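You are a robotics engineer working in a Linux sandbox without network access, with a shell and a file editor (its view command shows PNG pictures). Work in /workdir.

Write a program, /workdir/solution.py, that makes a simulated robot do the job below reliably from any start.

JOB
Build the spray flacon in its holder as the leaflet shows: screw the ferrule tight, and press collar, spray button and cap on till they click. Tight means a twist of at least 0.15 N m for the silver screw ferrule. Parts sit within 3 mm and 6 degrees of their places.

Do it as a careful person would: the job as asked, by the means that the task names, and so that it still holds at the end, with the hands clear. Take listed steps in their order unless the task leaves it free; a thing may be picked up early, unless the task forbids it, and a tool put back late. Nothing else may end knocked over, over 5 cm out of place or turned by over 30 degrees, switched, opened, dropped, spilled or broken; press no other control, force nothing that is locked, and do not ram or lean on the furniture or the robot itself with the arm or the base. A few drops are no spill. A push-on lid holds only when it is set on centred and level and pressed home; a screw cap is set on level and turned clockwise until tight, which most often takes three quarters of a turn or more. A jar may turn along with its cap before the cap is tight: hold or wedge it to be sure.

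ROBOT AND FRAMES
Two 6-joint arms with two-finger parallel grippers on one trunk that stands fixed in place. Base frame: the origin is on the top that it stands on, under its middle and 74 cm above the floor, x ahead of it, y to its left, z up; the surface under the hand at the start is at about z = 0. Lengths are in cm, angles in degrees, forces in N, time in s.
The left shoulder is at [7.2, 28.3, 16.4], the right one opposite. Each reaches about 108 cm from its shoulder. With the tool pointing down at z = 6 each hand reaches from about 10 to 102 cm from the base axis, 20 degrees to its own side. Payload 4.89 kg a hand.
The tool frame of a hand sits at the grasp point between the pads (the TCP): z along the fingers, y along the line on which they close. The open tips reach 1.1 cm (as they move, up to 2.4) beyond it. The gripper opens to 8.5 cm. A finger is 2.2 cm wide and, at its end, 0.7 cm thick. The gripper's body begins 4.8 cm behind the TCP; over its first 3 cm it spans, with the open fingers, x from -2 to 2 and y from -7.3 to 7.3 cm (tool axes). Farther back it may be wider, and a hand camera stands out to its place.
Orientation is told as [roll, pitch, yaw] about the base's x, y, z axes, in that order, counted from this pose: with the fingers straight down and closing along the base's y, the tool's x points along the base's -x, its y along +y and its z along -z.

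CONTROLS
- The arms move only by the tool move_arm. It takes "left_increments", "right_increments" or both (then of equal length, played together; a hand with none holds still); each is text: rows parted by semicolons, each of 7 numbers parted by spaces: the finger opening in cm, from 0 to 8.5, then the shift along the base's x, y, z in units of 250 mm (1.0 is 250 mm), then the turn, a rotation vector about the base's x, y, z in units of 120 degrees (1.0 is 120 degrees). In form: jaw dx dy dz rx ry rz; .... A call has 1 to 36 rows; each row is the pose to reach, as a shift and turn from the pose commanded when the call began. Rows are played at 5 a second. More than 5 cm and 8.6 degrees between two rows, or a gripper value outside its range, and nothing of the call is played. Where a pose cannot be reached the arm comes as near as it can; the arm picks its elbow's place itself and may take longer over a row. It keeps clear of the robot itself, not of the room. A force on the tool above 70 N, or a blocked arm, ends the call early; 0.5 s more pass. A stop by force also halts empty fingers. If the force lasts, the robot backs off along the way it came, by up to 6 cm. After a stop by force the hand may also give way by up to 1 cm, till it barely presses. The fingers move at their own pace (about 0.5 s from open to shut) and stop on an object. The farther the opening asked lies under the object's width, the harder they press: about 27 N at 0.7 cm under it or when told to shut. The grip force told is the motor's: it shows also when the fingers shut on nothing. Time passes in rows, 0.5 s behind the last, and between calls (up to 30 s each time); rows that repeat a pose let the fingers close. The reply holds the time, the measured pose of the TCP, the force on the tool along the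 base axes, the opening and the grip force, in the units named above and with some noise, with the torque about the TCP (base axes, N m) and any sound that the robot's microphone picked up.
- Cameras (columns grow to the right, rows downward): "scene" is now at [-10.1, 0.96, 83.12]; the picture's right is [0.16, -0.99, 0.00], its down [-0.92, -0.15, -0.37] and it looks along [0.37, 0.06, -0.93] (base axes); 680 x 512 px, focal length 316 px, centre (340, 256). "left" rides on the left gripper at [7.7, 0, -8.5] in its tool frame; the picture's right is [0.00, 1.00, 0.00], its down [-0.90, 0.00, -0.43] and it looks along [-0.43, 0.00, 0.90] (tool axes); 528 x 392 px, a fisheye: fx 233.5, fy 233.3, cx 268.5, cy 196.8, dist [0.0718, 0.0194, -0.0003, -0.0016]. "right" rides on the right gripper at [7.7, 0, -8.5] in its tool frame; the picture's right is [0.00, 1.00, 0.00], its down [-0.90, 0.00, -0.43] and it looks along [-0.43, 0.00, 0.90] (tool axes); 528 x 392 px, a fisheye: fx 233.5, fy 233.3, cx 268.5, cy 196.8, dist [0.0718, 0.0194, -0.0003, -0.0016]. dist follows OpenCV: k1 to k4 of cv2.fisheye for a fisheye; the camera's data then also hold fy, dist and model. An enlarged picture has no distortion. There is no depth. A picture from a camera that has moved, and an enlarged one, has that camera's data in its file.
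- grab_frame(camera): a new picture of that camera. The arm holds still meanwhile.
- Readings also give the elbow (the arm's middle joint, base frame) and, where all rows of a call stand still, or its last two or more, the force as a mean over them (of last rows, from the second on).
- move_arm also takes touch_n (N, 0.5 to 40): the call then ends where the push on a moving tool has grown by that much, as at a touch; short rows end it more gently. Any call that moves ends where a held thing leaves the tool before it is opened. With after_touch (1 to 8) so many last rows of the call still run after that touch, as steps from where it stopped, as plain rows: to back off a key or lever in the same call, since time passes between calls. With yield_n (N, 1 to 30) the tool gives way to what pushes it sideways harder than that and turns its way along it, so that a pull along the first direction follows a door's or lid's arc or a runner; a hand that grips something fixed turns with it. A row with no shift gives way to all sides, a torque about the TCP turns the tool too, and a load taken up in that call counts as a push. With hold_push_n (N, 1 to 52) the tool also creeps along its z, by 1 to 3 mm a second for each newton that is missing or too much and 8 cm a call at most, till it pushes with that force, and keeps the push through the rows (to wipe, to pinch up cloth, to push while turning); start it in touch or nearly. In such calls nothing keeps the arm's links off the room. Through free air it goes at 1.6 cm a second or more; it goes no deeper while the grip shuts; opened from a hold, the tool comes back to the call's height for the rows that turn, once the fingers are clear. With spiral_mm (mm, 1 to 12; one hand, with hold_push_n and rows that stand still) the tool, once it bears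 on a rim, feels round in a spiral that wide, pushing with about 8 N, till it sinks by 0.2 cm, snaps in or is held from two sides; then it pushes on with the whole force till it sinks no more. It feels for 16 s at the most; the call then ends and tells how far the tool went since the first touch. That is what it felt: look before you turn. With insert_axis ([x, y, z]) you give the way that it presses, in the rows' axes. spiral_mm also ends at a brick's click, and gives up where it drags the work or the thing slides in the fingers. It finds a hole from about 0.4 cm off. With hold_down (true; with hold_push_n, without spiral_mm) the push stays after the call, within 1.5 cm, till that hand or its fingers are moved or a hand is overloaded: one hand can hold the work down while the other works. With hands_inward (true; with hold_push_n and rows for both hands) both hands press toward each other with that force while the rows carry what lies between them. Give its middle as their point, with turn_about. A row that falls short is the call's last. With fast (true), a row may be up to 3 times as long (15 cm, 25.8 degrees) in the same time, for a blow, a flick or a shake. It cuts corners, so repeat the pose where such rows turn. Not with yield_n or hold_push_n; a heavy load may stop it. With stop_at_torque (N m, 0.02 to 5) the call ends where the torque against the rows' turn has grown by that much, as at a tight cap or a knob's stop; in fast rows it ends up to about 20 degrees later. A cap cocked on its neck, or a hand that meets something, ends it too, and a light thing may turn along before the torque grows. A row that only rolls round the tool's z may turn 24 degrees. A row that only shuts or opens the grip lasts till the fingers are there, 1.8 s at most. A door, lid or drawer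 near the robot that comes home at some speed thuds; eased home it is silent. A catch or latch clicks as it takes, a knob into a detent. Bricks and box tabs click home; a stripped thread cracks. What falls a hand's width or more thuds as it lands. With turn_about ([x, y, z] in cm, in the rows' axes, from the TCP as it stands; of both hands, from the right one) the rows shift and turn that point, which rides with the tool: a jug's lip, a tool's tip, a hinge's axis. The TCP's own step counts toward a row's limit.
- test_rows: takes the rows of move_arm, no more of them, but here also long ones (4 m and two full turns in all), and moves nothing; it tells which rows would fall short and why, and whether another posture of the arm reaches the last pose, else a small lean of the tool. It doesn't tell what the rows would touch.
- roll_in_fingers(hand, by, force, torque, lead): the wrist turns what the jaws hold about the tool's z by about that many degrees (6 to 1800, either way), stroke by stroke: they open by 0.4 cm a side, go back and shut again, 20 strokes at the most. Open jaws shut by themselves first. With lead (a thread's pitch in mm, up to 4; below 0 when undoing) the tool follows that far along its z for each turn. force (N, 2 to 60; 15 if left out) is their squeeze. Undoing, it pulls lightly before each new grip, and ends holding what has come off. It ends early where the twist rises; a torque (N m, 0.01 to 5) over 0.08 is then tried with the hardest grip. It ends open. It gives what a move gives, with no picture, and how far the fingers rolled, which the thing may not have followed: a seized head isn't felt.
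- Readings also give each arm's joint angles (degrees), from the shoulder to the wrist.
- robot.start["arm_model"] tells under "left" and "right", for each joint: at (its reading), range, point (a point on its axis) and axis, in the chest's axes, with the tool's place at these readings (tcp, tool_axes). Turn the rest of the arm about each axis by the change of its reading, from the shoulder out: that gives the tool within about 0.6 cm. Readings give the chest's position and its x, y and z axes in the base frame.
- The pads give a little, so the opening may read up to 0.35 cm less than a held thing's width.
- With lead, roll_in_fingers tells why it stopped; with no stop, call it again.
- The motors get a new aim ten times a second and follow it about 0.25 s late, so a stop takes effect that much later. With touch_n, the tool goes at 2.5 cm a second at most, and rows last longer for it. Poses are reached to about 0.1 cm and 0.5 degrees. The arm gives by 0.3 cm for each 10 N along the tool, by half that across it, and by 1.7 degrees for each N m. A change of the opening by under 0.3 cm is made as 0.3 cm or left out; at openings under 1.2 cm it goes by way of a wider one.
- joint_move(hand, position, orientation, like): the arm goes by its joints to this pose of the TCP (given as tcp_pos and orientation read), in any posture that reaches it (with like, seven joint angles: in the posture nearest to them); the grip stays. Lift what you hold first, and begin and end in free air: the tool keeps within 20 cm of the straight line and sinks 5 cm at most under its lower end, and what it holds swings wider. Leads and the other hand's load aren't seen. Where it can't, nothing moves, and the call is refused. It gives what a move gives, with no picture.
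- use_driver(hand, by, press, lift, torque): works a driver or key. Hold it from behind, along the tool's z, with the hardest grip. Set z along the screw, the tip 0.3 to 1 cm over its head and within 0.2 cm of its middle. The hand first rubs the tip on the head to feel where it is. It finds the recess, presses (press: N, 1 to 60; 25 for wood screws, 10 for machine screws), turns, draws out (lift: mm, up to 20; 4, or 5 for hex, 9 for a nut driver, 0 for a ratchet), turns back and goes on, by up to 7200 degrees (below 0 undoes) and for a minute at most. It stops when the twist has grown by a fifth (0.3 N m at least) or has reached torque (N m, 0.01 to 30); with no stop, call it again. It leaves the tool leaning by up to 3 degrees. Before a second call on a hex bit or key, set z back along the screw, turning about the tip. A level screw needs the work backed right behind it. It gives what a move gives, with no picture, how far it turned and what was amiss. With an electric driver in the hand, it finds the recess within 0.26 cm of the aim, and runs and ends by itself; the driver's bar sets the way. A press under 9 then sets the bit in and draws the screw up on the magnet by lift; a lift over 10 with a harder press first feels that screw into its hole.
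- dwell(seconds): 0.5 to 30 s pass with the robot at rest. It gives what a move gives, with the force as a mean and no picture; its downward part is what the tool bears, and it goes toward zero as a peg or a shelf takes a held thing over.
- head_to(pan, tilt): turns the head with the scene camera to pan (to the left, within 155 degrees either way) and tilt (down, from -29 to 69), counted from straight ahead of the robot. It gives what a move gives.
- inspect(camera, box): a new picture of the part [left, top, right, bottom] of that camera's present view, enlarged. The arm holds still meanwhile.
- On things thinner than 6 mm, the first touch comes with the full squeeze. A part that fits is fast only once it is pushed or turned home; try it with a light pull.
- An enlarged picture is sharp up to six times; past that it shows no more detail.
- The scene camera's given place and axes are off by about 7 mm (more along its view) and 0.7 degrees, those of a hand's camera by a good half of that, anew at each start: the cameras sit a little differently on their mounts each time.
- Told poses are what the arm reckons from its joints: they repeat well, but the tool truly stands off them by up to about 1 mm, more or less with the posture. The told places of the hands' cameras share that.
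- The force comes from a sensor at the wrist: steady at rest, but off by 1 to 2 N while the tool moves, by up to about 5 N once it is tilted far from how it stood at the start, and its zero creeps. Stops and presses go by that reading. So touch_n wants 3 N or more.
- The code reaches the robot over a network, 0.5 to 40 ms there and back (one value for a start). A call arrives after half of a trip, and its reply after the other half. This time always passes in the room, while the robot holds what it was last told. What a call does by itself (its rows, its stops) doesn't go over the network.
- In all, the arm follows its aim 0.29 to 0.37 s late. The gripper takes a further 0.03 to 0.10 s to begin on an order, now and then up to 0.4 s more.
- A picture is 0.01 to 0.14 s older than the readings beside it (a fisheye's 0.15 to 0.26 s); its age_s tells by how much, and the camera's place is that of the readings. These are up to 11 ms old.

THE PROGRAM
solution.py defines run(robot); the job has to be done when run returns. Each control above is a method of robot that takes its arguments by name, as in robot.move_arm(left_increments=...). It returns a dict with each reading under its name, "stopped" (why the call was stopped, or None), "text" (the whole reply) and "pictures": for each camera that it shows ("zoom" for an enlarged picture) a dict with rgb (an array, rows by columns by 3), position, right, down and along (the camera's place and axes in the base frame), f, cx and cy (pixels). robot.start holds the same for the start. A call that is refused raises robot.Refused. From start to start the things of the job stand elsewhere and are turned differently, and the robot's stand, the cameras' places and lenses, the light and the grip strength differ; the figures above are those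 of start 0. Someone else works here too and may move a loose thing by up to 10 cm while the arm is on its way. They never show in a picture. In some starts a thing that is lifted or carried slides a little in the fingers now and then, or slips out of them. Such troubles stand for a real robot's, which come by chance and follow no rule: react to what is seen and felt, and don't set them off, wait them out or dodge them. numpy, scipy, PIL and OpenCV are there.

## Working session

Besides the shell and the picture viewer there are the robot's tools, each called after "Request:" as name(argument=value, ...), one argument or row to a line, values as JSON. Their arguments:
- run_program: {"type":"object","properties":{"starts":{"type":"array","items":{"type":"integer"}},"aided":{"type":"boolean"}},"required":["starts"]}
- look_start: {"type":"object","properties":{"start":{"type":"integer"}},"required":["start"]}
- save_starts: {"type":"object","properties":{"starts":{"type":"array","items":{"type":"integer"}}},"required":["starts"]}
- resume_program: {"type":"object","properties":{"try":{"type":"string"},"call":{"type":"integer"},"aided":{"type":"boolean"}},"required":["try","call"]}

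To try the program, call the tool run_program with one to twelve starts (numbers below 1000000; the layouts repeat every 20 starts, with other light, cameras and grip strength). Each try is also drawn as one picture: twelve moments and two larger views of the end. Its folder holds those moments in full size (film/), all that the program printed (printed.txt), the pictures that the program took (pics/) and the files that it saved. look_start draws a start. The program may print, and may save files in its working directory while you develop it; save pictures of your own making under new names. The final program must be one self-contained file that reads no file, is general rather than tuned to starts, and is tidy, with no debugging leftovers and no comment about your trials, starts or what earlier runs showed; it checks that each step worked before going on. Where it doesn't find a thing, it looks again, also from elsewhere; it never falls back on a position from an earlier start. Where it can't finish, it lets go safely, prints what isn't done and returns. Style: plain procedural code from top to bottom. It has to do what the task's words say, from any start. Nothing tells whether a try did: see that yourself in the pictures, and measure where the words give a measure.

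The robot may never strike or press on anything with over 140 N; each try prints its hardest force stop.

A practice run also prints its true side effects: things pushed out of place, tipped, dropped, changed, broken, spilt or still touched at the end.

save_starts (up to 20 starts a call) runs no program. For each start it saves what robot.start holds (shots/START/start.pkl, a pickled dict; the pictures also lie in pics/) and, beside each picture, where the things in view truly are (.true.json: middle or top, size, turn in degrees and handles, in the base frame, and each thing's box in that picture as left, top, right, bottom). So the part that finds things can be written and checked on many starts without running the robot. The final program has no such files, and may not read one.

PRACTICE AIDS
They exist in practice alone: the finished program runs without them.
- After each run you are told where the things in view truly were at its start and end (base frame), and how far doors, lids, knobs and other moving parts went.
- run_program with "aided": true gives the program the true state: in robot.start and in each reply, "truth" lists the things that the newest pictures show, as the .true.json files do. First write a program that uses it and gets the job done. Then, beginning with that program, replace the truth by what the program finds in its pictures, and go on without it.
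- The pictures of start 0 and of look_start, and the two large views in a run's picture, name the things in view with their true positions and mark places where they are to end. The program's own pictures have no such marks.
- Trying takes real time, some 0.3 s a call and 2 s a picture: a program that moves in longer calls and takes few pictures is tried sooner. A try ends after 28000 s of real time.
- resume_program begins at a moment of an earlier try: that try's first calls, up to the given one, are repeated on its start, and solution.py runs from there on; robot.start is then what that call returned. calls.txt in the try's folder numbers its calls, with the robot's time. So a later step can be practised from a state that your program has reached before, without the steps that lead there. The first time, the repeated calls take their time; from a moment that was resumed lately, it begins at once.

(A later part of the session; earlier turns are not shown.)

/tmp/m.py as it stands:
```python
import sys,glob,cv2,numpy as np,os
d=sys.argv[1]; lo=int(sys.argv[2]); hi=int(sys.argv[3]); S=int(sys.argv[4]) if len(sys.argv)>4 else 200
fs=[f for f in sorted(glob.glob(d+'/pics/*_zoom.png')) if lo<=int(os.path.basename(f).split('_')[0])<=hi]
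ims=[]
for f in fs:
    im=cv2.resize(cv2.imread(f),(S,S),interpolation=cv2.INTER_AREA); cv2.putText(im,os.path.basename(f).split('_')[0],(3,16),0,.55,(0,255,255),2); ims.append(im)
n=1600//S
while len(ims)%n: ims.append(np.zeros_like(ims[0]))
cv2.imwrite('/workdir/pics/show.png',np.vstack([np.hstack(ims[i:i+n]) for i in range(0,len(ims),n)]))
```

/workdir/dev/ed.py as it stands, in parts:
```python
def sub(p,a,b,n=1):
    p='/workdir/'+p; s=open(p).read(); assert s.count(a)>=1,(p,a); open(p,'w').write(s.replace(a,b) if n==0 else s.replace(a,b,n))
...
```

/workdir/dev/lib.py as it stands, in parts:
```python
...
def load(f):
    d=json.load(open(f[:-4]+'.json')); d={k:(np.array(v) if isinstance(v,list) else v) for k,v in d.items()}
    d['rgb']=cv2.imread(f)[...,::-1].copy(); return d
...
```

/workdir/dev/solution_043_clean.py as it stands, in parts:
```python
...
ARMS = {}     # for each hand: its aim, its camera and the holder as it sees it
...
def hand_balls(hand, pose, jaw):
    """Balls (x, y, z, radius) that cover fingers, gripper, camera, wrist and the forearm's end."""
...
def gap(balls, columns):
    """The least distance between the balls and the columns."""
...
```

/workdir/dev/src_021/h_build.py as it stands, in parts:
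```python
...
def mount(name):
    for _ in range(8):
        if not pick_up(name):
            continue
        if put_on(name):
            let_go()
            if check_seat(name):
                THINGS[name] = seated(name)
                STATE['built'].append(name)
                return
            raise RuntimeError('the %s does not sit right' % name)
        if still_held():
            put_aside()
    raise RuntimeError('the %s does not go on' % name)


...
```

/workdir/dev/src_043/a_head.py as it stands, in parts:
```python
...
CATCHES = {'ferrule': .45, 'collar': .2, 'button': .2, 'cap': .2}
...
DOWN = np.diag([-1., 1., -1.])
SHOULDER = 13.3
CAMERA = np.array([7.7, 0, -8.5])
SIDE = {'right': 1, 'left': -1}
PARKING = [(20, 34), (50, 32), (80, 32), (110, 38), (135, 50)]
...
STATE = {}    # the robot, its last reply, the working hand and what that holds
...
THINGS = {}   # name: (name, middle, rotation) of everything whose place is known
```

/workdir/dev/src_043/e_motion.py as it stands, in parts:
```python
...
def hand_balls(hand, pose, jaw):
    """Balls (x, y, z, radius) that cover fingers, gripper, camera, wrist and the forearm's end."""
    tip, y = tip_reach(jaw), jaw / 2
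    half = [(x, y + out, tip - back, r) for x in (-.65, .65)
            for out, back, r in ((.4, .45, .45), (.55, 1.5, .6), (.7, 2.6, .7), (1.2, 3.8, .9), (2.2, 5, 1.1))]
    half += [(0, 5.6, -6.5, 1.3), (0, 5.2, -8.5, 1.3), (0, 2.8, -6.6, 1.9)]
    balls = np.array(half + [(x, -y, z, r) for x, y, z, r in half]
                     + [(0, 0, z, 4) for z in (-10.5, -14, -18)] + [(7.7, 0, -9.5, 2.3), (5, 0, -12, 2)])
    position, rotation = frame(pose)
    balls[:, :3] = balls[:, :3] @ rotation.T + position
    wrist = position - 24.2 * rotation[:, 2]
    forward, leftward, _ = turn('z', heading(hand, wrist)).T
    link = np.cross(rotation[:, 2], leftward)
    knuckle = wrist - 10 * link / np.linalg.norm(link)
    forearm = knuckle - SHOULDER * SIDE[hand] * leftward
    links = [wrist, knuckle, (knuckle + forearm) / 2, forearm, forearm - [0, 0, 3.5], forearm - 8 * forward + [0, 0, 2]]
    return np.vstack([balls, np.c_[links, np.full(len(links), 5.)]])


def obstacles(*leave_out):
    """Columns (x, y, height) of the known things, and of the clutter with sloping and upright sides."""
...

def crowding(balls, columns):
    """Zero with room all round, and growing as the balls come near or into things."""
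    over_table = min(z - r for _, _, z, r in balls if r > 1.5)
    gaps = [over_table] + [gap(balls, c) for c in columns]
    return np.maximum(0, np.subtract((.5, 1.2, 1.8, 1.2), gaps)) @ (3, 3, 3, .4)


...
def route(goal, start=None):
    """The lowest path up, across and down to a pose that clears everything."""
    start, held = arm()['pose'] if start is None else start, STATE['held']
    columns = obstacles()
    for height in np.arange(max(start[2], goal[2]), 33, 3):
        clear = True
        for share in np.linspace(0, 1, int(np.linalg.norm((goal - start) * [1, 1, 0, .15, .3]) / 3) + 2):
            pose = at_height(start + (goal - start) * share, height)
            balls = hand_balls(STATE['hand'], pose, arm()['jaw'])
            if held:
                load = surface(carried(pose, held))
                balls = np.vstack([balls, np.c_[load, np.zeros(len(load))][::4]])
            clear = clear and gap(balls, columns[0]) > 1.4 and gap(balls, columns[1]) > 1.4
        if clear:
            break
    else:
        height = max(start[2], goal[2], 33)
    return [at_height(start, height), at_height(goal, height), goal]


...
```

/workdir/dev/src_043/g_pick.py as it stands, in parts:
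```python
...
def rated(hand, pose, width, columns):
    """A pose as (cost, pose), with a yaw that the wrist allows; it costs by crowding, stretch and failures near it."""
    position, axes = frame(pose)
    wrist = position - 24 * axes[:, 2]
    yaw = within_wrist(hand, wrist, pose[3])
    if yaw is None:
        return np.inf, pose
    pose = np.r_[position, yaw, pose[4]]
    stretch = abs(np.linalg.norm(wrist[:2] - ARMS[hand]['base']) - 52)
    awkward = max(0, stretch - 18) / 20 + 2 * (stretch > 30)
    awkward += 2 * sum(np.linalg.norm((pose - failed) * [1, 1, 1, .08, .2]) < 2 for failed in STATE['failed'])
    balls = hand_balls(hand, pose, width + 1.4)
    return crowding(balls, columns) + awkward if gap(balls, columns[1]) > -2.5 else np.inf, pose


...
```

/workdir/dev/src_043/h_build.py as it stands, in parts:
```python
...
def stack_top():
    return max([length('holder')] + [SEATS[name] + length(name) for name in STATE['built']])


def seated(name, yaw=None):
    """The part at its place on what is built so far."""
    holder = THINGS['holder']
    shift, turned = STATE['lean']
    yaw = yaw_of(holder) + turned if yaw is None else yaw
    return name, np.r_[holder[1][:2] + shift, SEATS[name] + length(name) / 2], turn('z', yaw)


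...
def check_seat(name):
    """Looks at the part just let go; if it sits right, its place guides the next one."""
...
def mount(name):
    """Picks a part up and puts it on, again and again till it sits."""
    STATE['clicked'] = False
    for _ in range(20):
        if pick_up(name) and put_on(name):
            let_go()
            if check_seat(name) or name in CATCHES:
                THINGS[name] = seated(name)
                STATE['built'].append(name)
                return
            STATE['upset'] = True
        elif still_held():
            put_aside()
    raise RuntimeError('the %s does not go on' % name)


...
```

Request:
resume_program(
  try="043_start816",
  call=252,
)

```text
start 816: the program ran to its end; ended at 455 s after 2 calls; force stops 0; side effects: fl cap is still touched; picture: runs/048_start816/film.png
truly, at the start (base frame, cm): leather sleeve middle [26.0, 16.6, 1.8], turned -57.0 degrees; square flacon middle [19.9, 7.9, 4.5], turned 74.0 degrees; gold shoulder plate middle [45.0, 6.8, 0.6], turned -167.0 degrees; blue neck insert middle [42.9, -1.0, 0.8], turned -127.0 degrees; dip tube pump middle [47.0, 0.5, 5.8], turned -90.0 degrees; silver screw ferrule middle [46.8, -28.1, 1.3], turned 163.0 degrees; gold collar middle [40.7, -25.3, 1.6], turned 12.0 degrees; black spray button middle [48.6, -14.9, 0.7], turned 100.0 degrees; walnut cap middle [21.6, -20.5, 1.9], turned 66.0 degrees; red hose coupling middle [42.9, 28.5, 0.8], turned -90.0 degrees; flacon leaflet middle [64.7, -11.9, 13.3], turned -90.0 degrees; red hose coupling middle [42.9, 38.5, 0.8], turned -90.0 degrees; blue hose coupling middle [42.9, 46.5, 0.8], turned -90.0 degrees
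truly, at the end (base frame, cm): leather sleeve middle [38.0, -13.5, 2.6], turned -91.0 degrees; square flacon middle [38.1, -13.5, 5.7], turned 89.0 degrees; gold shoulder plate middle [38.0, -13.5, 8.1], turned -91.0 degrees; silver screw ferrule middle [38.1, -13.5, 10.4], turned -33.0 degrees; gold collar middle [38.1, -13.5, 10.3], turned 15.0 degrees; black spray button middle [38.0, -13.5, 12.9], turned -89.0 degrees; walnut cap middle [38.0, -13.5, 17.7], turned 97.0 degrees; flacon leaflet middle [64.7, -11.9, 13.3], turned -90.0 degrees
t: 454.4
left_tcp_pos: [38.02, -13.46, 19.9]
left_orientation: [-0.1, -0.1, 89.3]
left_wrist_force: [-0.2, 0.2, -0.6]
left_mean force: [0.1, 0.31, -0.14]
left_torque: [-0.05, -0.05, 0.0]
left_grip_width: 3.85
left_grip_force: 27.2
left_joint angles: [48.0, 21.1, 0.0, 86.6, 107.7, 90.1, 137.3]
left_elbow: [15.69, 30.21, 56.1]
right_tcp_pos: [-19.94, -86.7, 39.98]
right_orientation: [0.1, 0.1, -135.1]
right_wrist_force: [0.4, -0.4, -0.6]
right_mean force: [0.57, -0.23, -0.52]
right_torque: [0.06, 0.09, 0.01]
right_grip_width: 2.77
right_grip_force: 0.0
right_joint angles: [-135.2, 1.5, 0.0, 80.7, 82.1, 89.9, -0.1]
right_elbow: [5.7, -43.31, 58.91]
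left joints allow a turn about the tool's z of: [310.0, -30.0]
chest position: [-0.0, 0.01, 16.39]
chest axes: [[1.0, 0.0, 0.0], [0.0, 1.0, 0.0], [0.0, 0.0, 1.0]]
head pan, tilt: [-3.9, 62.5]
```

```bash
cd /workdir; paste <(grep inspect runs/043_start816/calls.txt | awk '{print $1,$2}') <(ls runs/043_start816/pics | grep zoom.png) | tail -42 | tr '\n' '|'; echo; ls runs/048_start816/pics; python - <<'EOF'
import json
for n in (258,286,291,295,300):
    j=json.load(open(f'/workdir/runs/043_start816/pics/{n}_zoom.json'))
    print(n,{k:j[k] for k in j if k in('position','along','right')})
EOF
```

```text
184 348.6	217_zoom.png|187 351.6	220_zoom.png|192 357.2	225_zoom.png|196 366.3	230_zoom.png|199 370.2	233_zoom.png|204 376.0	238_zoom.png|205 376.2	239_zoom.png|208 380.7	242_zoom.png|212 386.4	247_zoom.png|216 390.4	251_zoom.png|219 394.3	254_zoom.png|223 398.9	258_zoom.png|229 417.1	265_zoom.png|231 418.8	267_zoom.png|236 427.5	272_zoom.png|245 444.1	282_zoom.png|246 444.4	283_zoom.png|249 448.7	286_zoom.png|253 454.4	291_zoom.png|257 459.0	295_zoom.png|262 464.5	300_zoom.png|267 471.2	305_zoom.png|272 477.8	310_zoom.png|273 478.3	311_zoom.png|278 485.3	317_zoom.png|282 489.9	321_zoom.png|285 493.8	324_zoom.png|288 499.2	327_zoom.png|290 500.9	329_zoom.png|298 526.8	338_zoom.png|307 541.4	348_zoom.png|308 541.7	349_zoom.png|311 545.9	352_zoom.png|315 551.4	356_zoom.png|319 558.9	360_zoom.png|324 564.3	366_zoom.png|329 569.6	371_zoom.png|333 573.9	375_zoom.png|339 583.9	381_zoom.png|343 589.0	385_zoom.png|346 592.9	389_zoom.png|349 596.8	392_zoom.png|
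295_scene.json
295_scene.png
296_zoom.json
296_zoom.png
258 {'position': [30.36, -12.88, 28.12], 'right': [0.0725, 0.9974, 0.0008], 'along': [0.4282, -0.0304, -0.9032]}
286 {'position': [16.13, -36.68, 13.26], 'right': [-0.8679, 0.4969, 0.0008], 'along': [0.2141, 0.3754, -0.9018]}
291 {'position': [37.9, -21.24, 28.35], 'right': [-0.9999, 0.0108, -0.0017], 'along': [0.0061, 0.4314, -0.9021]}
295 {'position': [36.25, -20.99, 28.24], 'right': [-0.9723, 0.2338, 0.0009], 'along': [0.0996, 0.4179, -0.903]}
300 {'position': [36.19, -20.99, 28.05], 'right': [-0.9722, 0.2342, -0.0054], 'along': [0.1049, 0.4145, -0.9039]}
```

```bash
cd /workdir; python /tmp/m.py runs/043_start816 286 300 400
```

```text
(no output)
```

View /workdir/pics/show.png

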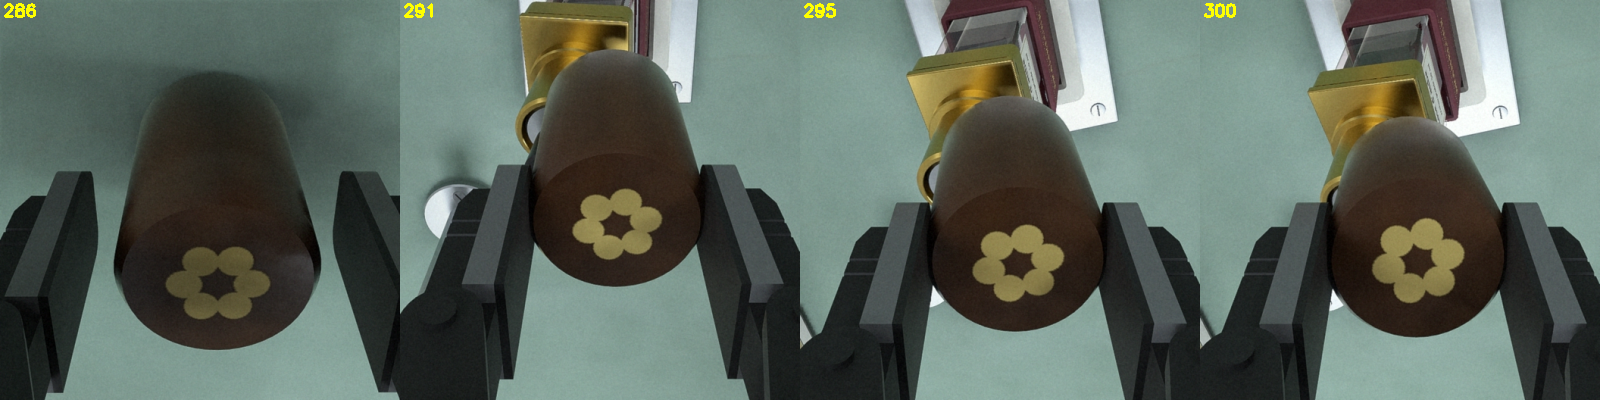

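View /workdir/runs/048_start816/film.png

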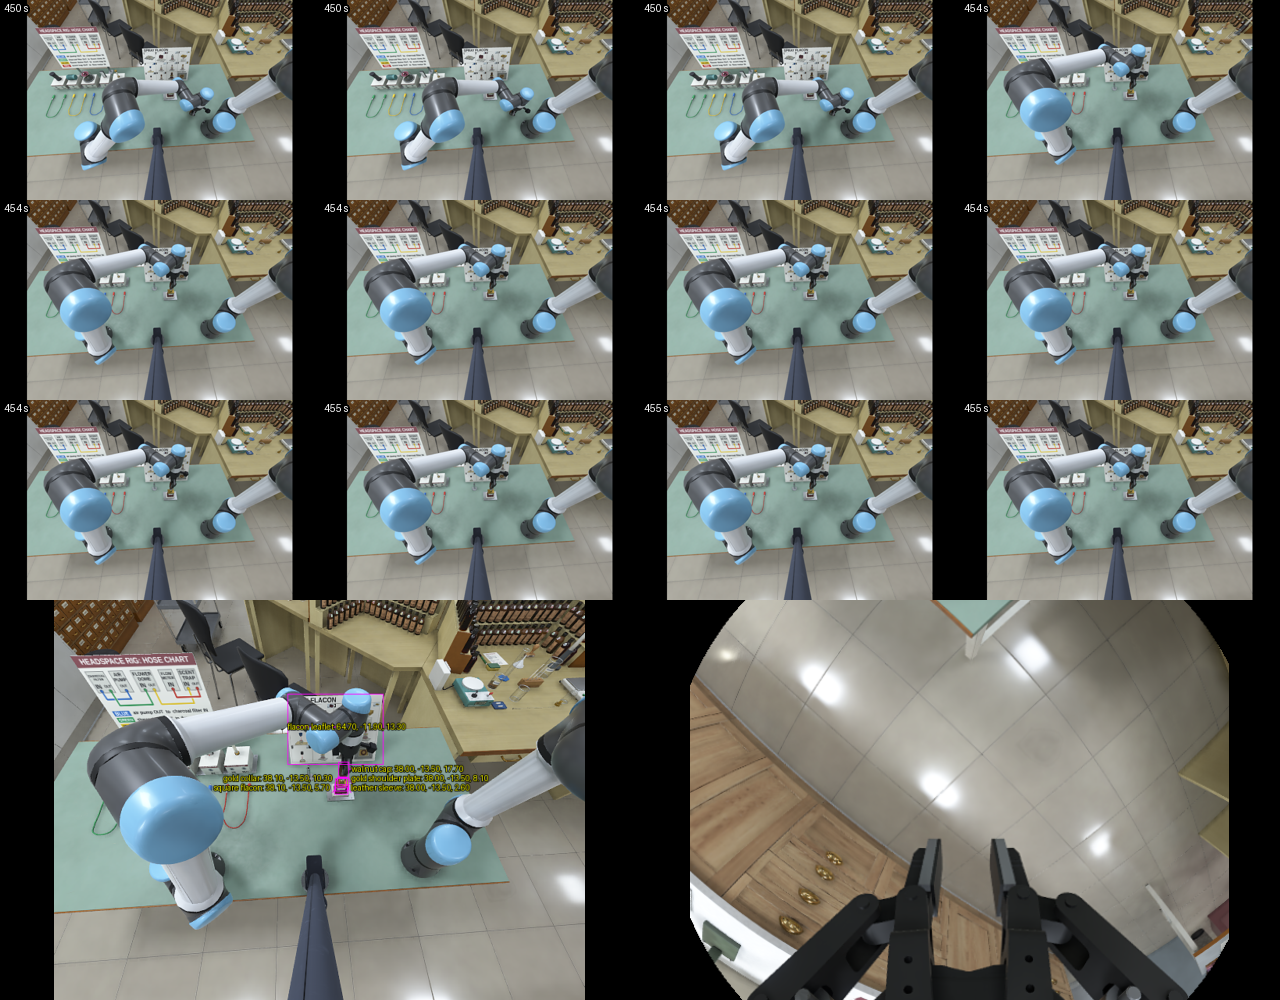

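```bash
cd /workdir; cat > solution.py <<'EOF'
def run(robot):
    print(robot.start['text'][:900])
    robot.grab_frame(camera='scene')
    robot.inspect(camera='scene', box=[290, 180, 450, 300])
    robot.grab_frame(camera='right')
EOF
```

```text
(no output)
```

Request:
resume_program(
  try="043_start816",
  call=240,
)

```text
start 816: the program ran to its end; ended at 437 s after 3 calls; force stops 0; side effects: fl cap is still touched; picture: runs/049_start816/film.png
truly, at the start (base frame, cm): leather sleeve middle [26.0, 16.6, 1.8], turned -57.0 degrees; square flacon middle [19.9, 7.9, 4.5], turned 74.0 degrees; gold shoulder plate middle [45.0, 6.8, 0.6], turned -167.0 degrees; blue neck insert middle [42.9, -1.0, 0.8], turned -127.0 degrees; dip tube pump middle [47.0, 0.5, 5.8], turned -90.0 degrees; silver screw ferrule middle [46.8, -28.1, 1.3], turned 163.0 degrees; gold collar middle [40.7, -25.3, 1.6], turned 12.0 degrees; black spray button middle [48.6, -14.9, 0.7], turned 100.0 degrees; walnut cap middle [21.6, -20.5, 1.9], turned 66.0 degrees; red hose coupling middle [42.9, 28.5, 0.8], turned -90.0 degrees; flacon leaflet middle [64.7, -11.9, 13.3], turned -90.0 degrees; red hose coupling middle [42.9, 38.5, 0.8], turned -90.0 degrees; blue hose coupling middle [42.9, 46.5, 0.8], turned -90.0 degrees
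truly, at the end (base frame, cm): square flacon middle [38.1, -13.5, 5.7], turned 89.0 degrees; gold shoulder plate middle [38.0, -13.5, 8.1], turned -91.0 degrees; silver screw ferrule middle [38.1, -13.5, 10.4], turned -33.0 degrees; gold collar middle [38.1, -13.5, 10.3], turned 15.0 degrees; black spray button middle [38.0, -13.5, 12.9], turned -89.0 degrees; walnut cap middle [20.0, -30.0, 2.6], turned 61.0 degrees
t: 437.0
left_tcp_pos: [20.42, -29.24, 3.74]
left_orientation: [0.3, 60.1, 60.3]
left_wrist_force: [0.8, -2.2, 0.6]
left_torque: [0.07, 0.08, -0.17]
left_grip_width: 3.85
left_grip_force: 27.7
left_joint angles: [51.6, 46.9, 0.0, 106.4, 185.9, 36.3, 128.7]
left_elbow: [24.69, 17.19, 45.42]
right_tcp_pos: [-19.97, -86.7, 39.95]
right_orientation: [0.1, 0.1, -135.1]
right_wrist_force: [0.3, -0.1, -0.3]
right_torque: [0.03, 0.07, 0.01]
right_grip_width: 2.77
right_grip_force: 0.1
right_joint angles: [-135.2, 1.5, 0.0, 80.7, 82.1, 89.9, -0.1]
right_elbow: [5.7, -43.3, 58.9]
left joints allow a turn about the tool's z of: [300.0, -40.0]
chest position: [-0.0, 0.01, 16.39]
chest axes: [[1.0, 0.0, 0.0], [0.0, 1.0, 0.0], [0.0, 0.0, 1.0]]
head pan, tilt: [-3.9, 62.5]
stopped in row 8 (left hand): the force on the tool changed by as much as was asked; the commanded pose now lies on the row's line,
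```

```bash
cd /workdir; ls runs/049_start816/pics; python - <<'EOF'
import numpy as np, importlib.util
spec=importlib.util.spec_from_file_location('s','/workdir/dev/solution_043_clean.py'); s=importlib.util.module_from_spec(spec); spec.loader.exec_module(s)
s.ARMS['left']={'base':np.array([7.2,28.3])}
import pickle,glob
st=pickle.load(open(sorted(glob.glob('/workdir/shots/*/start.pkl'))[0],'rb'))
s.ARMS['left']={'base':np.add(st['arm_model']['left']['point'][0],st['chest position'])[:2]}
print(s.ARMS)
for pose in ([20.42,-29.24,3.74,60.3,60],[21.11,-21.56,2.8,66.6,-30]):
    b=s.hand_balls('left',np.array(pose),5.3)
    print(np.round(b[-6:],1))
    p=np.array([[38,-13.5,13.55],[38,-13.5,11.8]])
    print(s.gap(b,p))
for k in st['arm_model']['left']: print(k, st['arm_model']['left'][k])
EOF
```

```text
279_scene.json
279_scene.png
280_zoom.json
280_zoom.png
281_right.json
281_right.png
{'left': {'base': array([ 6.01, 42.  ])}}
[[ 30.8 -11.   15.8   5. ]
 [ 25.6  -4.5  10.4   5. ]
 [ 30.9  -0.3  10.4   5. ]
 [ 36.1   3.8  10.4   5. ]
 [ 36.1   3.8   6.9   5. ]
 [ 31.1  10.1  12.4   5. ]]
2.943848645406529
[[ 16.3 -32.7  23.8   5. ]
 [ 13.5 -23.9  27.7   5. ]
 [ 19.8 -21.9  27.7   5. ]
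 [ 26.1 -19.8  27.7   5. ]
 [ 26.1 -19.8  24.2   5. ]
 [ 23.6 -12.2  29.7   5. ]]
8
at [-4.9, 6.55, 0.0, 89.22, 95.8, 89.91, -4.88]
range [[-170.0, 170.0], [-95.0, 112.0], [0.0, 0.0], [2.0, 164.0], [-66.0, 273.0], [-170.0, 170.0], [-175.0, 175.0]]
point [[6.0, 42.0, 0.0], [7.18, 28.25, 0.0], [7.18, 28.25, 0.0], [10.89, 41.72, 42.23], [49.75, 45.04, 38.29], [50.83, 32.39, 38.29], [60.8, 33.23, 28.29]]
axis [[0.0, 0.0, -1.0], [-0.0853, 0.9964, 0.0], [0.0, 0.0, 0.0], [-0.0853, 0.9964, 0.0], [0.0853, -0.9964, 0.0], [0.9964, 0.0853, 0.0006], [-0.0007, 0.0016, 1.0]]
slides [False, False, False, False, False, False, False]
tcp [60.81, 33.2, 14.09]
tool_axes [[-1.0, -0.0003, -0.0007], [-0.0003, 1.0, -0.0016], [0.0007, -0.0016, -1.0]]
```

View /workdir/runs/049_start816/pics/280_zoom.png

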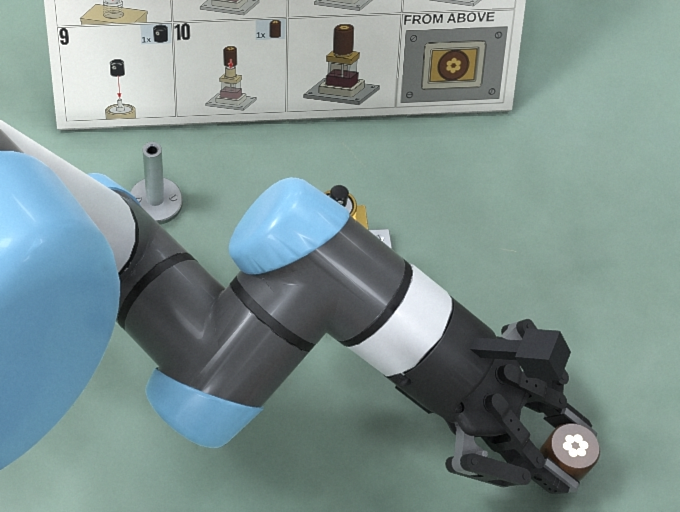

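```bash
cd /workdir; cat > dev/t62.py <<'EOF'
import numpy as np, importlib.util, json, cv2, sys
spec=importlib.util.spec_from_file_location('s',sys.argv[1]); s=importlib.util.module_from_spec(spec); spec.loader.exec_module(s)
s.ARMS['left']={'base':np.array([6.01,42.])}
j=json.load(open('/workdir/runs/049_start816/pics/280_zoom.json')); im=cv2.imread('/workdir/runs/049_start816/pics/280_zoom.png')
im=cv2.resize(im,None,fx=1.6,fy=1.6)
P=np.array(j['position']);R=np.c_[j['right'],j['down'],j['along']]
def pr(p):
    x,y,z=(p-P)@R; return np.array([j['cx']+j['f']*x/z,j['cy']+j['f']*y/z])*1.6, j['f']/z*1.6
b=s.hand_balls('left',np.array([20.42,-29.24,3.74,60.3,60]),3.9)
for x in b:
    c,k=pr(x[:3]); cv2.circle(im,tuple(int(v) for v in c),int(k*x[3]),(0,255,255),1)
for z in (0,13.55):
    c,k=pr(np.array([38,-13.5,z])); cv2.circle(im,tuple(int(v) for v in c),4,(0,0,255),-1)
cv2.imwrite('/workdir/pics/show.png',im)
EOF
python dev/t62.py dev/solution_043_clean.py
```

```text
(no output)
```

View /workdir/pics/show.png

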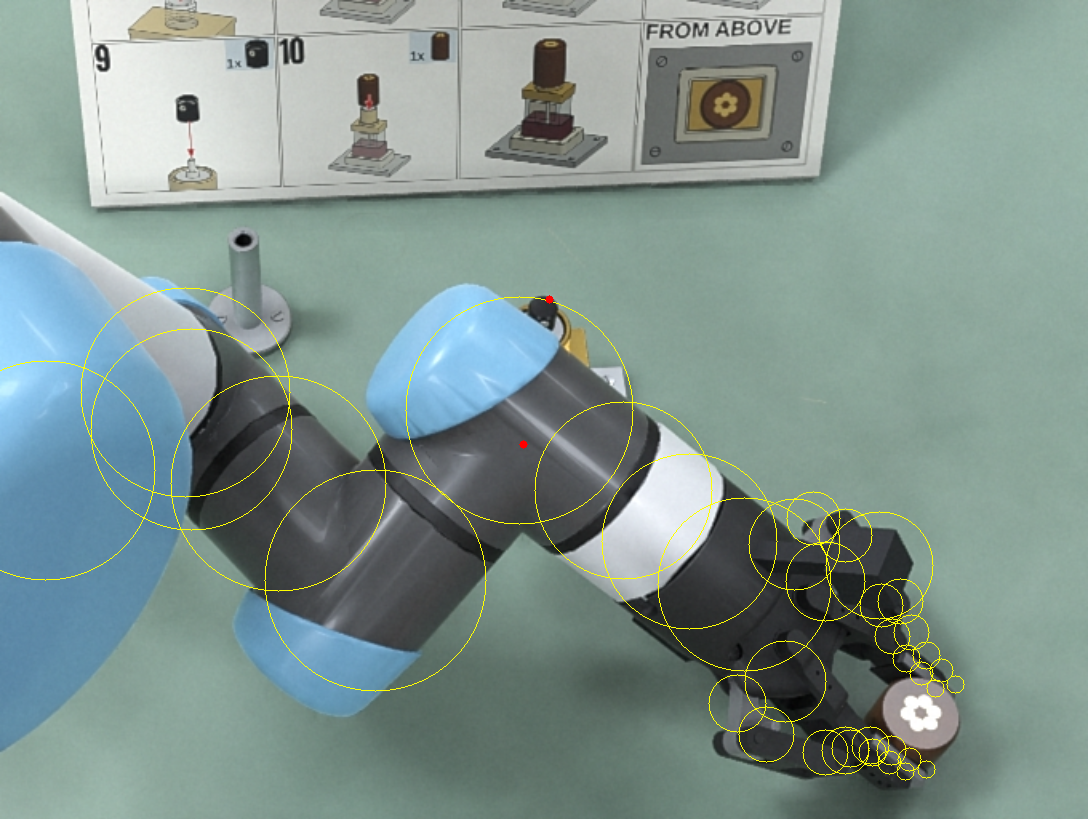

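```bash
cd /workdir; cat dev/hooks.py; ls runs/*/trace.txt | sed 's/_start.*//' | uniq -c | tail -12; grep -h "check_seat" runs/0[23]*/trace.txt runs/040*/trace.txt | awk '{$1="";print}' | sed 's/[0-9.]* s//' | sort | uniq -c | sort -rn | head -30
```

```text
# ================= DEV HOOKS =================
import pickle, time, sys, traceback
np.set_printoptions(suppress=True, linewidth=250, precision=2)
LOG = []
def _t(): return '%6.1f' % STATE['reply'].get('t', 0)
def _say(*a): print(_t(), *a)
def _fmt(x):
    if isinstance(x, tuple) and len(x) == 3 and isinstance(x[0], str) and isinstance(x[2], np.ndarray) and x[2].ndim == 2:
        return '%s@%s y%.1f t%.1f' % (x[0], np.round(x[1], 2), yaw_of(x), np.degrees(np.arccos(np.clip(x[2][2, 2], -1, 1))))
    if isinstance(x, list) and len(x) > 3: return '[..]'
    if isinstance(x, (tuple, list)): return '(' + ', '.join(map(_fmt, x)) + ')'
    if isinstance(x, (float, np.floating)): return '%.2f' % x
    if isinstance(x, dict): return 'view'
    return str(x)
def _trace(name, args=False):
    f = globals()[name]
    def g(*a, **k):
        r = f(*a, **k)
        _say(name, _fmt(a) if args else '', '->', _fmt(r))
        return r
    globals()[name] = g
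_move = move
def move(path=(), **k):
    n0 = STATE.get('calls', 0)
    r = _move(path, **k); R = STATE['reply']; h = STATE['hand']
    extra = [l[:200] for l in R['text'].split('\n') if not l.startswith(('t:', 'left_', 'right_', 'chest', 'head ', 'left joints', 'right joints', 'truth', 'stops so far'))]
    extra = [l.replace('the force on the tool changed by as much as was asked', 'TOUCH').replace("the commanded pose now lies on the row's line, as far along as the tool got", '') for l in extra]
    _say('   mv', h[0], np.array(path[-1]) if len(path) else '', {a: b for a, b in k.items() if a not in ('hold', 'step', 'swing')}, '' if r else 'STOP', R[h + '_tcp_pos'], R[h + '_orientation'], 'F', R[h + '_wrist_force'], 'T', R[h + '_torque'][2], 'w', R[h + '_grip_width'], R[h + '_grip_force'], extra or '')
    return r
_look = look
def look(point, half):
    v = _look(point, half)
    LOG.append(dict(who=sys._getframe(2 if sys._getframe(1).f_code.co_name == 'close_look' else 1).f_code.co_name, told=v['told'], f=v['f'], centre=v['centre'], mount=arm()['mount'], hand=STATE['hand'], tool=measured(), width=float(reading('grip_width')),
                    things=dict(THINGS), held=STATE['held'], built=list(STATE['built']), lean=STATE['lean'], t=STATE['reply']['t'], truth=STATE.get('truth')))
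    near = sorted(STATE.get('truth') or [], key=lambda t: np.linalg.norm(np.subtract(t['centre'], point)[:2]))[:1] if LOG[-1]['who'] == 'approach' else []
    _say('look #%d' % (len(LOG) - 1), LOG[-1]['who'], *[(t['name'], t['centre'], t['tilt']) for t in near])
    return v
_refine = refine
def refine(view, thing, *a, **k):
    r = _refine(view, thing, *a, **k); who = sys._getframe(1).f_code.co_name
    who = sys._getframe(2).f_code.co_name if who == 'locate' else who
    if who not in ('detect', 'fit_mount', 'likeliest_rest', 'settled', 'sight', '<listcomp>', 'measure_in_hand', 'between_fingers_'): _say('   refine', who, '%.2f' % r[0], _fmt(r[1]), 'd', r[1][1] - thing[1])
    return r
_reachable = reachable
def reachable(path):
    r = _reachable(path)
    if not r: _say('   unreachable', STATE['hand'], path[-1])
    return r
for _n in TRACE: _trace(_n, True)
_mih = measure_in_hand
def measure_in_hand():
    a = in_hand(); r = _mih(); b = in_hand(); _say('   in hand', _fmt(b), 'd', b[1] - a[1], 'dyaw %.1f' % wrap(yaw_of(b) - yaw_of(a)), 'above %.2f' % above_seat(), [(t['centre'], t['tilt'], t['yaw']) for t in STATE.get('truth') or [] if a[0] in t['name']]); return r
_calibrate = calibrate
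def calibrate():
    _calibrate(); _say('calibrated', STATE['hand'], np.round(arm()['mount'], 3), _fmt(arm()['holder']))
_run = run
def run(robot):
    inspect = robot.inspect
    class Spy:
        start = robot.start; Refused = robot.Refused
        def __getattr__(self, n):
            f = getattr(robot, n)
            def g(**k):
                r = f(**k)
                if n == 'inspect': STATE['truth'] = r.get('truth')
                return r
            return g
    t0 = time.time(); c0 = time.process_time()
    out = sys.stdout; sys.stdout = open('trace.txt', 'w')
    try: _run(Spy())
    except Exception: traceback.print_exc(file=sys.stdout); print('Stopped: CRASH', traceback.format_exc()[-300:].replace('\n', ' '))
    finally:
        sys.stdout.close(); sys.stdout = out
        pickle.dump(dict(log=LOG, clutter=STATE['clutter']), open('log.pkl', 'wb'))
        print(''.join(l for l in open('trace.txt') if l.startswith(('Stopped', 'Not m', 'The fl'))).strip(), STATE.get('drops', ''), [l.split()[1] for l in open('trace.txt') if 'has slipped' in l], 'real %d cpu %d' % (time.time() - t0, time.process_time() - c0))
      8 runs/026
      6 runs/027
     12 runs/028
     12 runs/029
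      2 runs/031
      6 runs/032
     12 runs/033
     12 runs/034
      1 runs/035
      1 runs/038
      8 runs/039
      8 runs/040
    114  check_seat (sleeve) -> True
     96  look #15 check_seat
     96  check_seat (flacon) -> True
     92  check_seat (plate) -> True
     92  check_seat (insert) -> True
     90  check_seat (pump) -> True
     89  check_seat (ferrule) -> True
     88  check_seat (collar) -> True
     83  check_seat (button) -> True
     75  check_seat (cap) -> True
     55  look #19 check_seat
     42  look #31 check_seat
     42  look #23 check_seat
     41  look #27 check_seat
     36  look #35 check_seat
     28  look #39 check_seat
     22  look #36 check_seat
     21  look #40 check_seat
     18  look #47 check_seat
     17  look #29 check_seat
     16  look #41 check_seat
     16  look #37 check_seat
     16  look #33 check_seat
     16  look #32 check_seat
     14  look #44 check_seat
     14  look #43 check_seat
     14  look #28 check_seat
     13  look #49 check_seat
     13  look #45 check_seat
     12  look #48 check_seat
```

```bash
cd /workdir; sed -n 1,84p src/f_find.py; sed -n 130,200p src/f_find.py; grep -n "^def " src/c_vision.py src/d_detect.py src/b_geom.py
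```

```text
# ---------------------------------------------------------------- looking round

def all_but(*names):
    return [thing for name, thing in THINGS.items() if name not in names]


def yaw_of(thing):
    """The direction of a standing thing's long side, or that in which a lying thing's foot points."""
    rotation = thing[2]
    x, y, _ = rotation[:, 0] if abs(rotation[2, 2]) > .7 else -rotation[:, 2]
    return np.degrees(np.arctan2(y, x))


def upright(thing):
    return thing[2][2, 2] > .95


def overviews(places, height):
    """Pictures from above those of the places that the working hand can get to, one after the other."""
    for x, y in places:
        pose = np.array([x, y, height, 0, 0.])
        if reachable(route(pose)) and travel(pose, jaw=8.5):
            yield look(np.array([x - 2, y, 0]), 125)


def risen_clear(pose, jaw, name):
    """A pose for looking at a part, raised till the hand has room there."""
    columns = obstacles(name)
    while crowding(hand_balls(STATE['hand'], pose, jaw), columns) > 1.2 and pose[2] < 30:
        pose = raised(pose, 2)
    return pose


def viewpoints(name, turns):
    """Stops where the hand is and then with the hand turned by each of the angles."""
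    start = arm()['pose']
    yield
    for turned in turns:
        yaw = within_wrist(STATE['hand'], start, start[3] + turned)
        if yaw is None:
            continue
        pose = risen_clear(np.r_[start[:3], yaw, 0], arm()['jaw'], name)
        if reachable(route(pose)) and travel(pose):
            yield


def best_sighting(views, name):
    """Where the pictures agree best that a thing is, or None; places where it was missed count less."""
    ways, least = (rests(name), .36) if STATE['upset'] else (rests(name)[:1], .42)
    found = [item for view in views for rest in ways for item in detect(view, rest, all_but(name) + view['robot'])]
    found = [(score - .1 * sum(np.linalg.norm(thing[1] - place) < 1.5 for place in STATE['missed']), thing)
             for score, thing in found]
    found = [(score, thing) for score, thing in found if score > least]

    def support(item):
        return item[0] + .15 * sum(s for s, t in found if np.linalg.norm(t[1] - item[1][1]) < 1.5)

    return max(found, key=support)[1] if found else None


def calibrate():
    """Measures the holder and the working hand's camera together, from four sides."""
    holder = THINGS['holder']
    x, y = holder[1][:2]
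    views = []
    for dx, dy, yaw in ((-2, -5, 0), (-2, 5, 0), (0, 0, 90), (0, 0, -90)):
        point = np.array([x + dx, y + dy, max(15, stack_top() + 6)])
        if not travel([*point, heading(STATE['hand'], point) + wrap(yaw - heading(STATE['hand'], point)), 0], 8.5):
            continue
        views.append(look(holder[1], 85))
    if len(views) < 3:
        raise RuntimeError('the holder cannot be reached')
    fits = [fit_mount(views, holder, np.array([0, 0, depth, 0, 0, 0]), all_but('holder'))
            for depth in (-1.4, -.7, 0, .7)]
    _, mount, holder = max(fits, key=lambda fit: fit[0])
    score, mount, holder = fit_mount(views, holder, mount, all_but('holder'))
    if score < .5:
        raise RuntimeError('the holder is not seen clearly')
    arm()['mount'] = mount
    arm()['holder'] = THINGS['holder'] = holder


                    map_clutter([thing, *STATE['surveyed'].values()])
                return
            if count == 4 and name in ORDER and find_askew(name, THINGS['holder'][1]):
                return
    raise RuntimeError('the %s is not to be found' % name)


def sight(view, name):
    """A part's exact place in a close picture, where it is expected or elsewhere, as (quality, thing)."""
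    thing = THINGS[name]
    if name == 'pump' and np.linalg.norm(thing[1][:2] - THINGS['stand'][1][:2]) < 1.5:
        THINGS['stand'] = locate(view, THINGS['stand'], 1., all_but('stand', name))[1]
    others = all_but(name) + view['robot']
    if perch(name, thing[1]):
        lifts = np.arange(0, 2.1, .4) if STATE['upset'] else [0]
        reach = .5 if name == 'pump' else .25
        fits = [locate(view, shifted(perch(name, thing[1]), [0, 0, lift, 0, 0, 0]), reach, others) for lift in lifts]
        score, thing = max(fits, key=lambda fit: fit[0] - .03 * fit[1][1][2])
        return score * (score > .35 + .08 * STATE['upset'] * len(STATE['failed'])), thing
    covered = hidden(view, others)

    def settled(thing):
        thing = likeliest_rest(view, thing, others) if STATE['upset'] else locate(view, thing, .8, others)[1]
        return quality(view, thing, covered), thing

    score, thing = settled(thing)
    elsewhere = best_sighting([view], name) if score < .42 else None
    return max((score, thing), settled(elsewhere), key=lambda fit: fit[0]) if elsewhere else (score, thing)


def flower_direction(view, cap):
    """The direction of the petal of the cap's flower that is nearest to the one assumed."""
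    angles = np.radians(np.arange(0, 360, 3))
    rings = np.array([np.c_[r * np.cos(angles), r * np.sin(angles), 0 * angles] for r in (.7, .8, .9)])
    points = rings + cap[1] + [0, 0, length('cap') / 2]
    wave = (lookup(view, view['root'][..., 1], project(view, points)) * np.exp(6j * angles)).mean()
    if abs(wave) < .15:
        return None
    return yaw_of(cap) + wrap(np.degrees(np.angle(wave)) / 6 - yaw_of(cap), 60)


def nozzle_direction(view, button):
    """The direction of the light nozzle on the button's side, or None if it faces away."""
    _, middle, _ = button
    towards = view['eye'] - middle
    angles = np.degrees(np.arctan2(towards[1], towards[0])) + np.arange(-75, 76)
    light = view['root'].min(2)

    def band(z, spread):
        around = np.radians(angles[:, None] + np.linspace(-spread, spread, 5))
        points = np.dstack([.7 * np.cos(around), .7 * np.sin(around), np.full(around.shape, z - .66)]) + middle
        return lookup(view, light, project(view, points)).mean(1)

    contrast = (band(.82, 7) + band(.95, 14) + band(1.06, 7)) / 3 - np.maximum(band(.4, 10), band(.55, 10))
    if contrast.max() < 1.:
        return None
    peak = (contrast > contrast.max() / 2) & (abs(angles - angles[contrast.argmax()]) < 30)
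    angle = np.average(angles[peak], weights=contrast[peak])
    return angle if abs(angle - angles.mean()) < 52 else None


MARKS = {'button': nozzle_direction, 'cap': flower_direction}
src/c_vision.py:5:def make_view(picture, mount):
src/c_vision.py:15:def remount(view, mount):
src/c_vision.py:21:def project(view, points):
src/c_vision.py:26:def scale(view, point):
src/c_vision.py:31:def in_picture(view, pixels, margin=0):
src/c_vision.py:36:def lookup(view, image, pixels):
src/c_vision.py:43:def normals(view, points, tangents):
src/c_vision.py:49:def bend_map(view, blur):
src/c_vision.py:62:def search(view, thing, reach, yaws=(0,), others=()):
src/c_vision.py:86:def edge_marks(view, points, tangents, reach):
src/c_vision.py:107:def shifted(thing, change):
src/c_vision.py:112:def misfit(view, points, marks):
src/c_vision.py:117:def refine(view, thing, freedom, others=(), reach=.15):
src/c_vision.py:139:def edge_support(view, thing, others):
src/c_vision.py:149:def edge_score(view, thing, others=()):
src/d_detect.py:5:def tints(view):
src/d_detect.py:27:def coloured(view, name):
src/d_detect.py:32:def silhouette(view, things, grow=0.):
src/d_detect.py:45:def hidden(view, others):
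src/d_detect.py:58:def floor(point):
src/d_detect.py:63:def table_grid(step):
src/d_detect.py:68:def mapped(kind, points):
src/d_detect.py:74:def ruled_out(thing):
src/d_detect.py:83:def quality(view, thing, covered):
src/d_detect.py:94:def flat_freedom(thing):
src/d_detect.py:100:def locate(view, thing, reach, others):
src/d_detect.py:107:def rough_fits(view, rest, point, reach, others):
src/d_detect.py:119:def detect(view, rest, others):
src/d_detect.py:143:def evidence(view, thing, others):
src/d_detect.py:150:def likeliest_rest(view, thing, others):
src/d_detect.py:160:def fit_mount(views, thing, mount, others):
src/b_geom.py:5:def turn(axis, angle):
src/b_geom.py:9:def spin(vector):
src/b_geom.py:13:def wrap(angle, period=360):
src/b_geom.py:17:def length(name):
src/b_geom.py:21:def radius(name):
src/b_geom.py:25:def is_round(name):
src/b_geom.py:29:def bulk(name):
src/b_geom.py:35:def outline(a, b, corner, step):
src/b_geom.py:53:def surface(thing):
src/b_geom.py:61:def rests(name):
src/b_geom.py:70:def inside(thing, points):
src/b_geom.py:90:def edges(thing, eye, others=()):
```

```bash
cd /workdir; grep -H "check_seat (.*False" runs/0[1-4]*/trace.txt | cut -c1-100 | tail -40; echo; grep -h "refine check_seat" runs/02[6-9]*/trace.txt runs/03*/trace.txt runs/040*/trace.txt | awk '{split($5,a,"@"); print a[1], $4}' | python -c "
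import sys,collections,numpy as np
d=collections.defaultdict(list)
for l in sys.stdin:
    a,b=l.split(); d[a].append(float(b))
for k,v in d.items(): v=np.sort(v); print(k,len(v),v[:6],np.median(v))
"; grep -h "refine <genexpr>" runs/040*/trace.txt | grep plate | cut -c1-110
```

```text
runs/018_start44/trace.txt: 195.2 check_seat (insert) -> False

sleeve 86 [0.65 0.65 0.65 0.66 0.67 0.68] 0.74
flacon 72 [0.44 0.45 0.49 0.49 0.5  0.5 ] 0.58
plate 70 [0.68 0.69 0.72 0.72 0.73 0.74] 0.78
insert 70 [0.8  0.81 0.82 0.84 0.86 0.87] 0.9
pump 72 [0.46 0.46 0.48 0.49 0.49 0.5 ] 0.67
ferrule 70 [0.61 0.62 0.64 0.65 0.65 0.65] 0.72
collar 69 [0.58 0.58 0.59 0.6  0.6  0.6 ] 0.72
button 67 [0.72 0.73 0.73 0.74 0.76 0.76] 0.83
cap 63 [0.55 0.56 0.58 0.59 0.59 0.6 ] 0.68
 326.3    refine <genexpr> 0.59 plate@[27.96  6.55  8.1 ] y89.7 t0.0 d [-0.06  0.01  0.  ]
 326.3    refine <genexpr> 0.12 plate@[28.21  6.54  9.8 ] y90.2 t0.0 d [0.04 0.04 0.  ]
 523.2    refine <genexpr> 0.52 plate@[28.07  6.52  8.1 ] y90.5 t0.0 d [-0.03  0.02  0.  ]
 523.2    refine <genexpr> 0.63 plate@[27.97  6.57  9.8 ] y89.9 t0.0 d [0.08 0.01 0.  ]
 314.8    refine <genexpr> 0.59 plate@[32.98  6.53  8.1 ] y89.9 t0.0 d [-0.04  0.    0.  ]
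 314.8    refine <genexpr> 0.13 plate@[32.83  6.72  9.8 ] y96.2 t0.0 d [-0.02  0.02  0.  ]
 521.3    refine <genexpr> 0.60 plate@[33.14  6.52  8.1 ] y90.2 t0.0 d [ 0. -0.  0.]
 521.3    refine <genexpr> 0.62 plate@[32.97  6.57  9.8 ] y90.3 t0.0 d [-0.03 -0.02  0.  ]
 405.5    refine <genexpr> 0.67 plate@[28.26  6.36  8.1 ] y88.9 t0.0 d [0.02 0.02 0.  ]
 405.5    refine <genexpr> 0.70 plate@[28.07  6.45  9.8 ] y90.4 t0.0 d [0.02 0.02 0.  ]
 399.1    refine <genexpr> 0.21 plate@[37.94 -3.64  8.1 ] y82.1 t0.0 d [-0.02 -0.04  0.  ]
 399.1    refine <genexpr> 0.54 plate@[38.06 -3.45  9.8 ] y91.2 t0.0 d [0.01 0.04 0.  ]
 632.6    refine <genexpr> 0.40 plate@[38.03 11.33  8.1 ] y89.6 t0.0 d [0.   0.01 0.  ]
 632.6    refine <genexpr> 0.64 plate@[38.04 11.5   9.8 ] y89.5 t0.0 d [ 0.03 -0.03  0.  ]
 350.8    refine <genexpr> 0.49 plate@[38.16 -8.58  8.1 ] y90.1 t0.0 d [0.03 0.02 0.  ]
 350.8    refine <genexpr> 0.65 plate@[37.94 -8.44  9.8 ] y90.9 t0.0 d [ 0.   -0.02  0.  ]
 383.7    refine <genexpr> 0.50 plate@[28.06 -3.51  8.1 ] y90.4 t0.0 d [0.01 0.04 0.  ]
 383.7    refine <genexpr> 0.23 plate@[27.86 -3.74  9.8 ] y89.9 t0.0 d [ 0.01 -0.03  0.  ]
 508.8    refine <genexpr> 0.19 plate@[27.9  -3.72  8.1 ] y98.4 t0.0 d [ 0.05 -0.    0.  ]
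 508.8    refine <genexpr> 0.66 plate@[28.02 -3.65  9.8 ] y90.2 t0.0 d [ 0.02 -0.05  0.  ]
 427.6    refine <genexpr> 0.36 plate@[38.18  1.36  8.1 ] y93.2 t0.0 d [ 0.02 -0.07  0.  ]
 427.6    refine <genexpr> 0.55 plate@[38.17  1.45  9.8 ] y93.7 t0.0 d [ 0.05 -0.05  0.  ]
```

```bash
cd /workdir; diff -r src dev/src_043 && echo same; cat > /tmp/e.py <<'EOF'
exec(open('dev/ed.py').read())
sub('src/e_motion.py', '''    link = np.cross(rotation[:, 2], leftward)
    knuckle = wrist - 10 * link / np.linalg.norm(link)
    forearm = knuckle - SHOULDER * SIDE[hand] * leftward
    links = [wrist, knuckle, (knuckle + forearm) / 2, forearm, forearm - [0, 0, 3.5], forearm - 8 * forward + [0, 0, 2]]
    return np.vstack([balls, np.c_[links, np.full(len(links), 5.)]])
''', '''    link = np.cross(rotation[:, 2], leftward)
    link /= np.linalg.norm(link)
    knuckle = wrist - 10 * link
    forearm = knuckle - SHOULDER * SIDE[hand] * leftward
    links = [wrist, wrist - 2.5 * rotation[:, 2], knuckle, knuckle - 2.2 * link, (knuckle + forearm) / 2,
             forearm, forearm - [0, 0, 3.5], forearm - 8 * forward + [0, 0, 2]]
    return np.vstack([balls, np.c_[links, np.full(len(links), LINK_RADIUS)]])
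''')
sub('src/e_motion.py', '''def crowding(balls, columns):
''', '''def grazes_flacon(balls):
    """Whether the arm's thick links come near to what is built so far, which stands loose in its holder."""
    links = balls[balls[:, 3] == LINK_RADIUS]
    return bool(STATE['built']) and gap(links, np.array([[*THINGS['holder'][1][:2], stack_top()]])) < 5


def crowding(balls, columns):
''')
sub('src/e_motion.py', '''            clear = clear and gap(balls, columns[0]) > 1.4 and gap(balls, columns[1]) > 1.4
''', '''            clear = clear and min(gap(balls, c) for c in columns[:2]) > 1.4 and not grazes_flacon(balls)
''')
sub('src/g_pick.py', '''    balls = hand_balls(hand, pose, width + 1.4)
    return crowding''', '''    balls = hand_balls(hand, pose, width + 1.4)
    awkward += 6 * grazes_flacon(balls)
    return crowding''')
sub('src/a_head.py', "SHOULDER = 13.3\n", "SHOULDER = 13.3\nLINK_RADIUS = 5.\n")
sub('src/h_build.py', '''            if check_seat(name) or name in CATCHES:
                THINGS[name] = seated(name)
                STATE['built'].append(name)
                return
''', '''            if check_seat(name):
                THINGS[name] = seated(name)
                STATE['built'].append(name)
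                return
            if name in CATCHES:
                raise RuntimeError('the %s seemed fast but is not seen in its place' % name)
''')
EOF
python /tmp/e.py; ./build.sh clean; python dev/t62.py solution.py; ls dev/*.py | tr '\n' ' '; grep -ln "relocate\|settings(" dev/t*.py
```

```text
same
1726 solution.py
dev/askew.py dev/base.py dev/c1.py dev/c2.py dev/dims.py dev/drop.py dev/drop2.py dev/drop3.py dev/e1.py dev/e2.py dev/e3.py dev/e4.py dev/e5.py dev/e6.py dev/e7.py dev/ed.py dev/fit.py dev/g1.py dev/hooks.py dev/lay.py dev/lib.py dev/mech.py dev/ortho.py dev/show.py dev/solution_030_clean.py dev/solution_036_clean.py dev/solution_037_clean.py dev/solution_041_clean.py dev/solution_043_clean.py dev/st.py dev/stress.py dev/t1.py dev/t10.py dev/t11.py dev/t12.py dev/t13.py dev/t14.py dev/t15.py dev/t16.py dev/t17.py dev/t18.py dev/t19.py dev/t2.py dev/t20.py dev/t21.py dev/t22.py dev/t23.py dev/t24.py dev/t25.py dev/t26.py dev/t27.py dev/t28.py dev/t29.py dev/t3.py dev/t30.py dev/t31.py dev/t32.py dev/t33.py dev/t34.py dev/t35.py dev/t36.py dev/t37.py dev/t38.py dev/t39.py dev/t4.py dev/t40.py dev/t41.py dev/t42.py dev/t43.py dev/t44.py dev/t45.py dev/t46.py dev/t5.py dev/t50.py dev/t51.py dev/t52.py dev/t53.py dev/t54.py dev/t6.py dev/t60.py dev/t61.py dev/t62.py dev/t7.py dev/t8.py dev/t9.py dev/truth.py dev/x1.py 
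```

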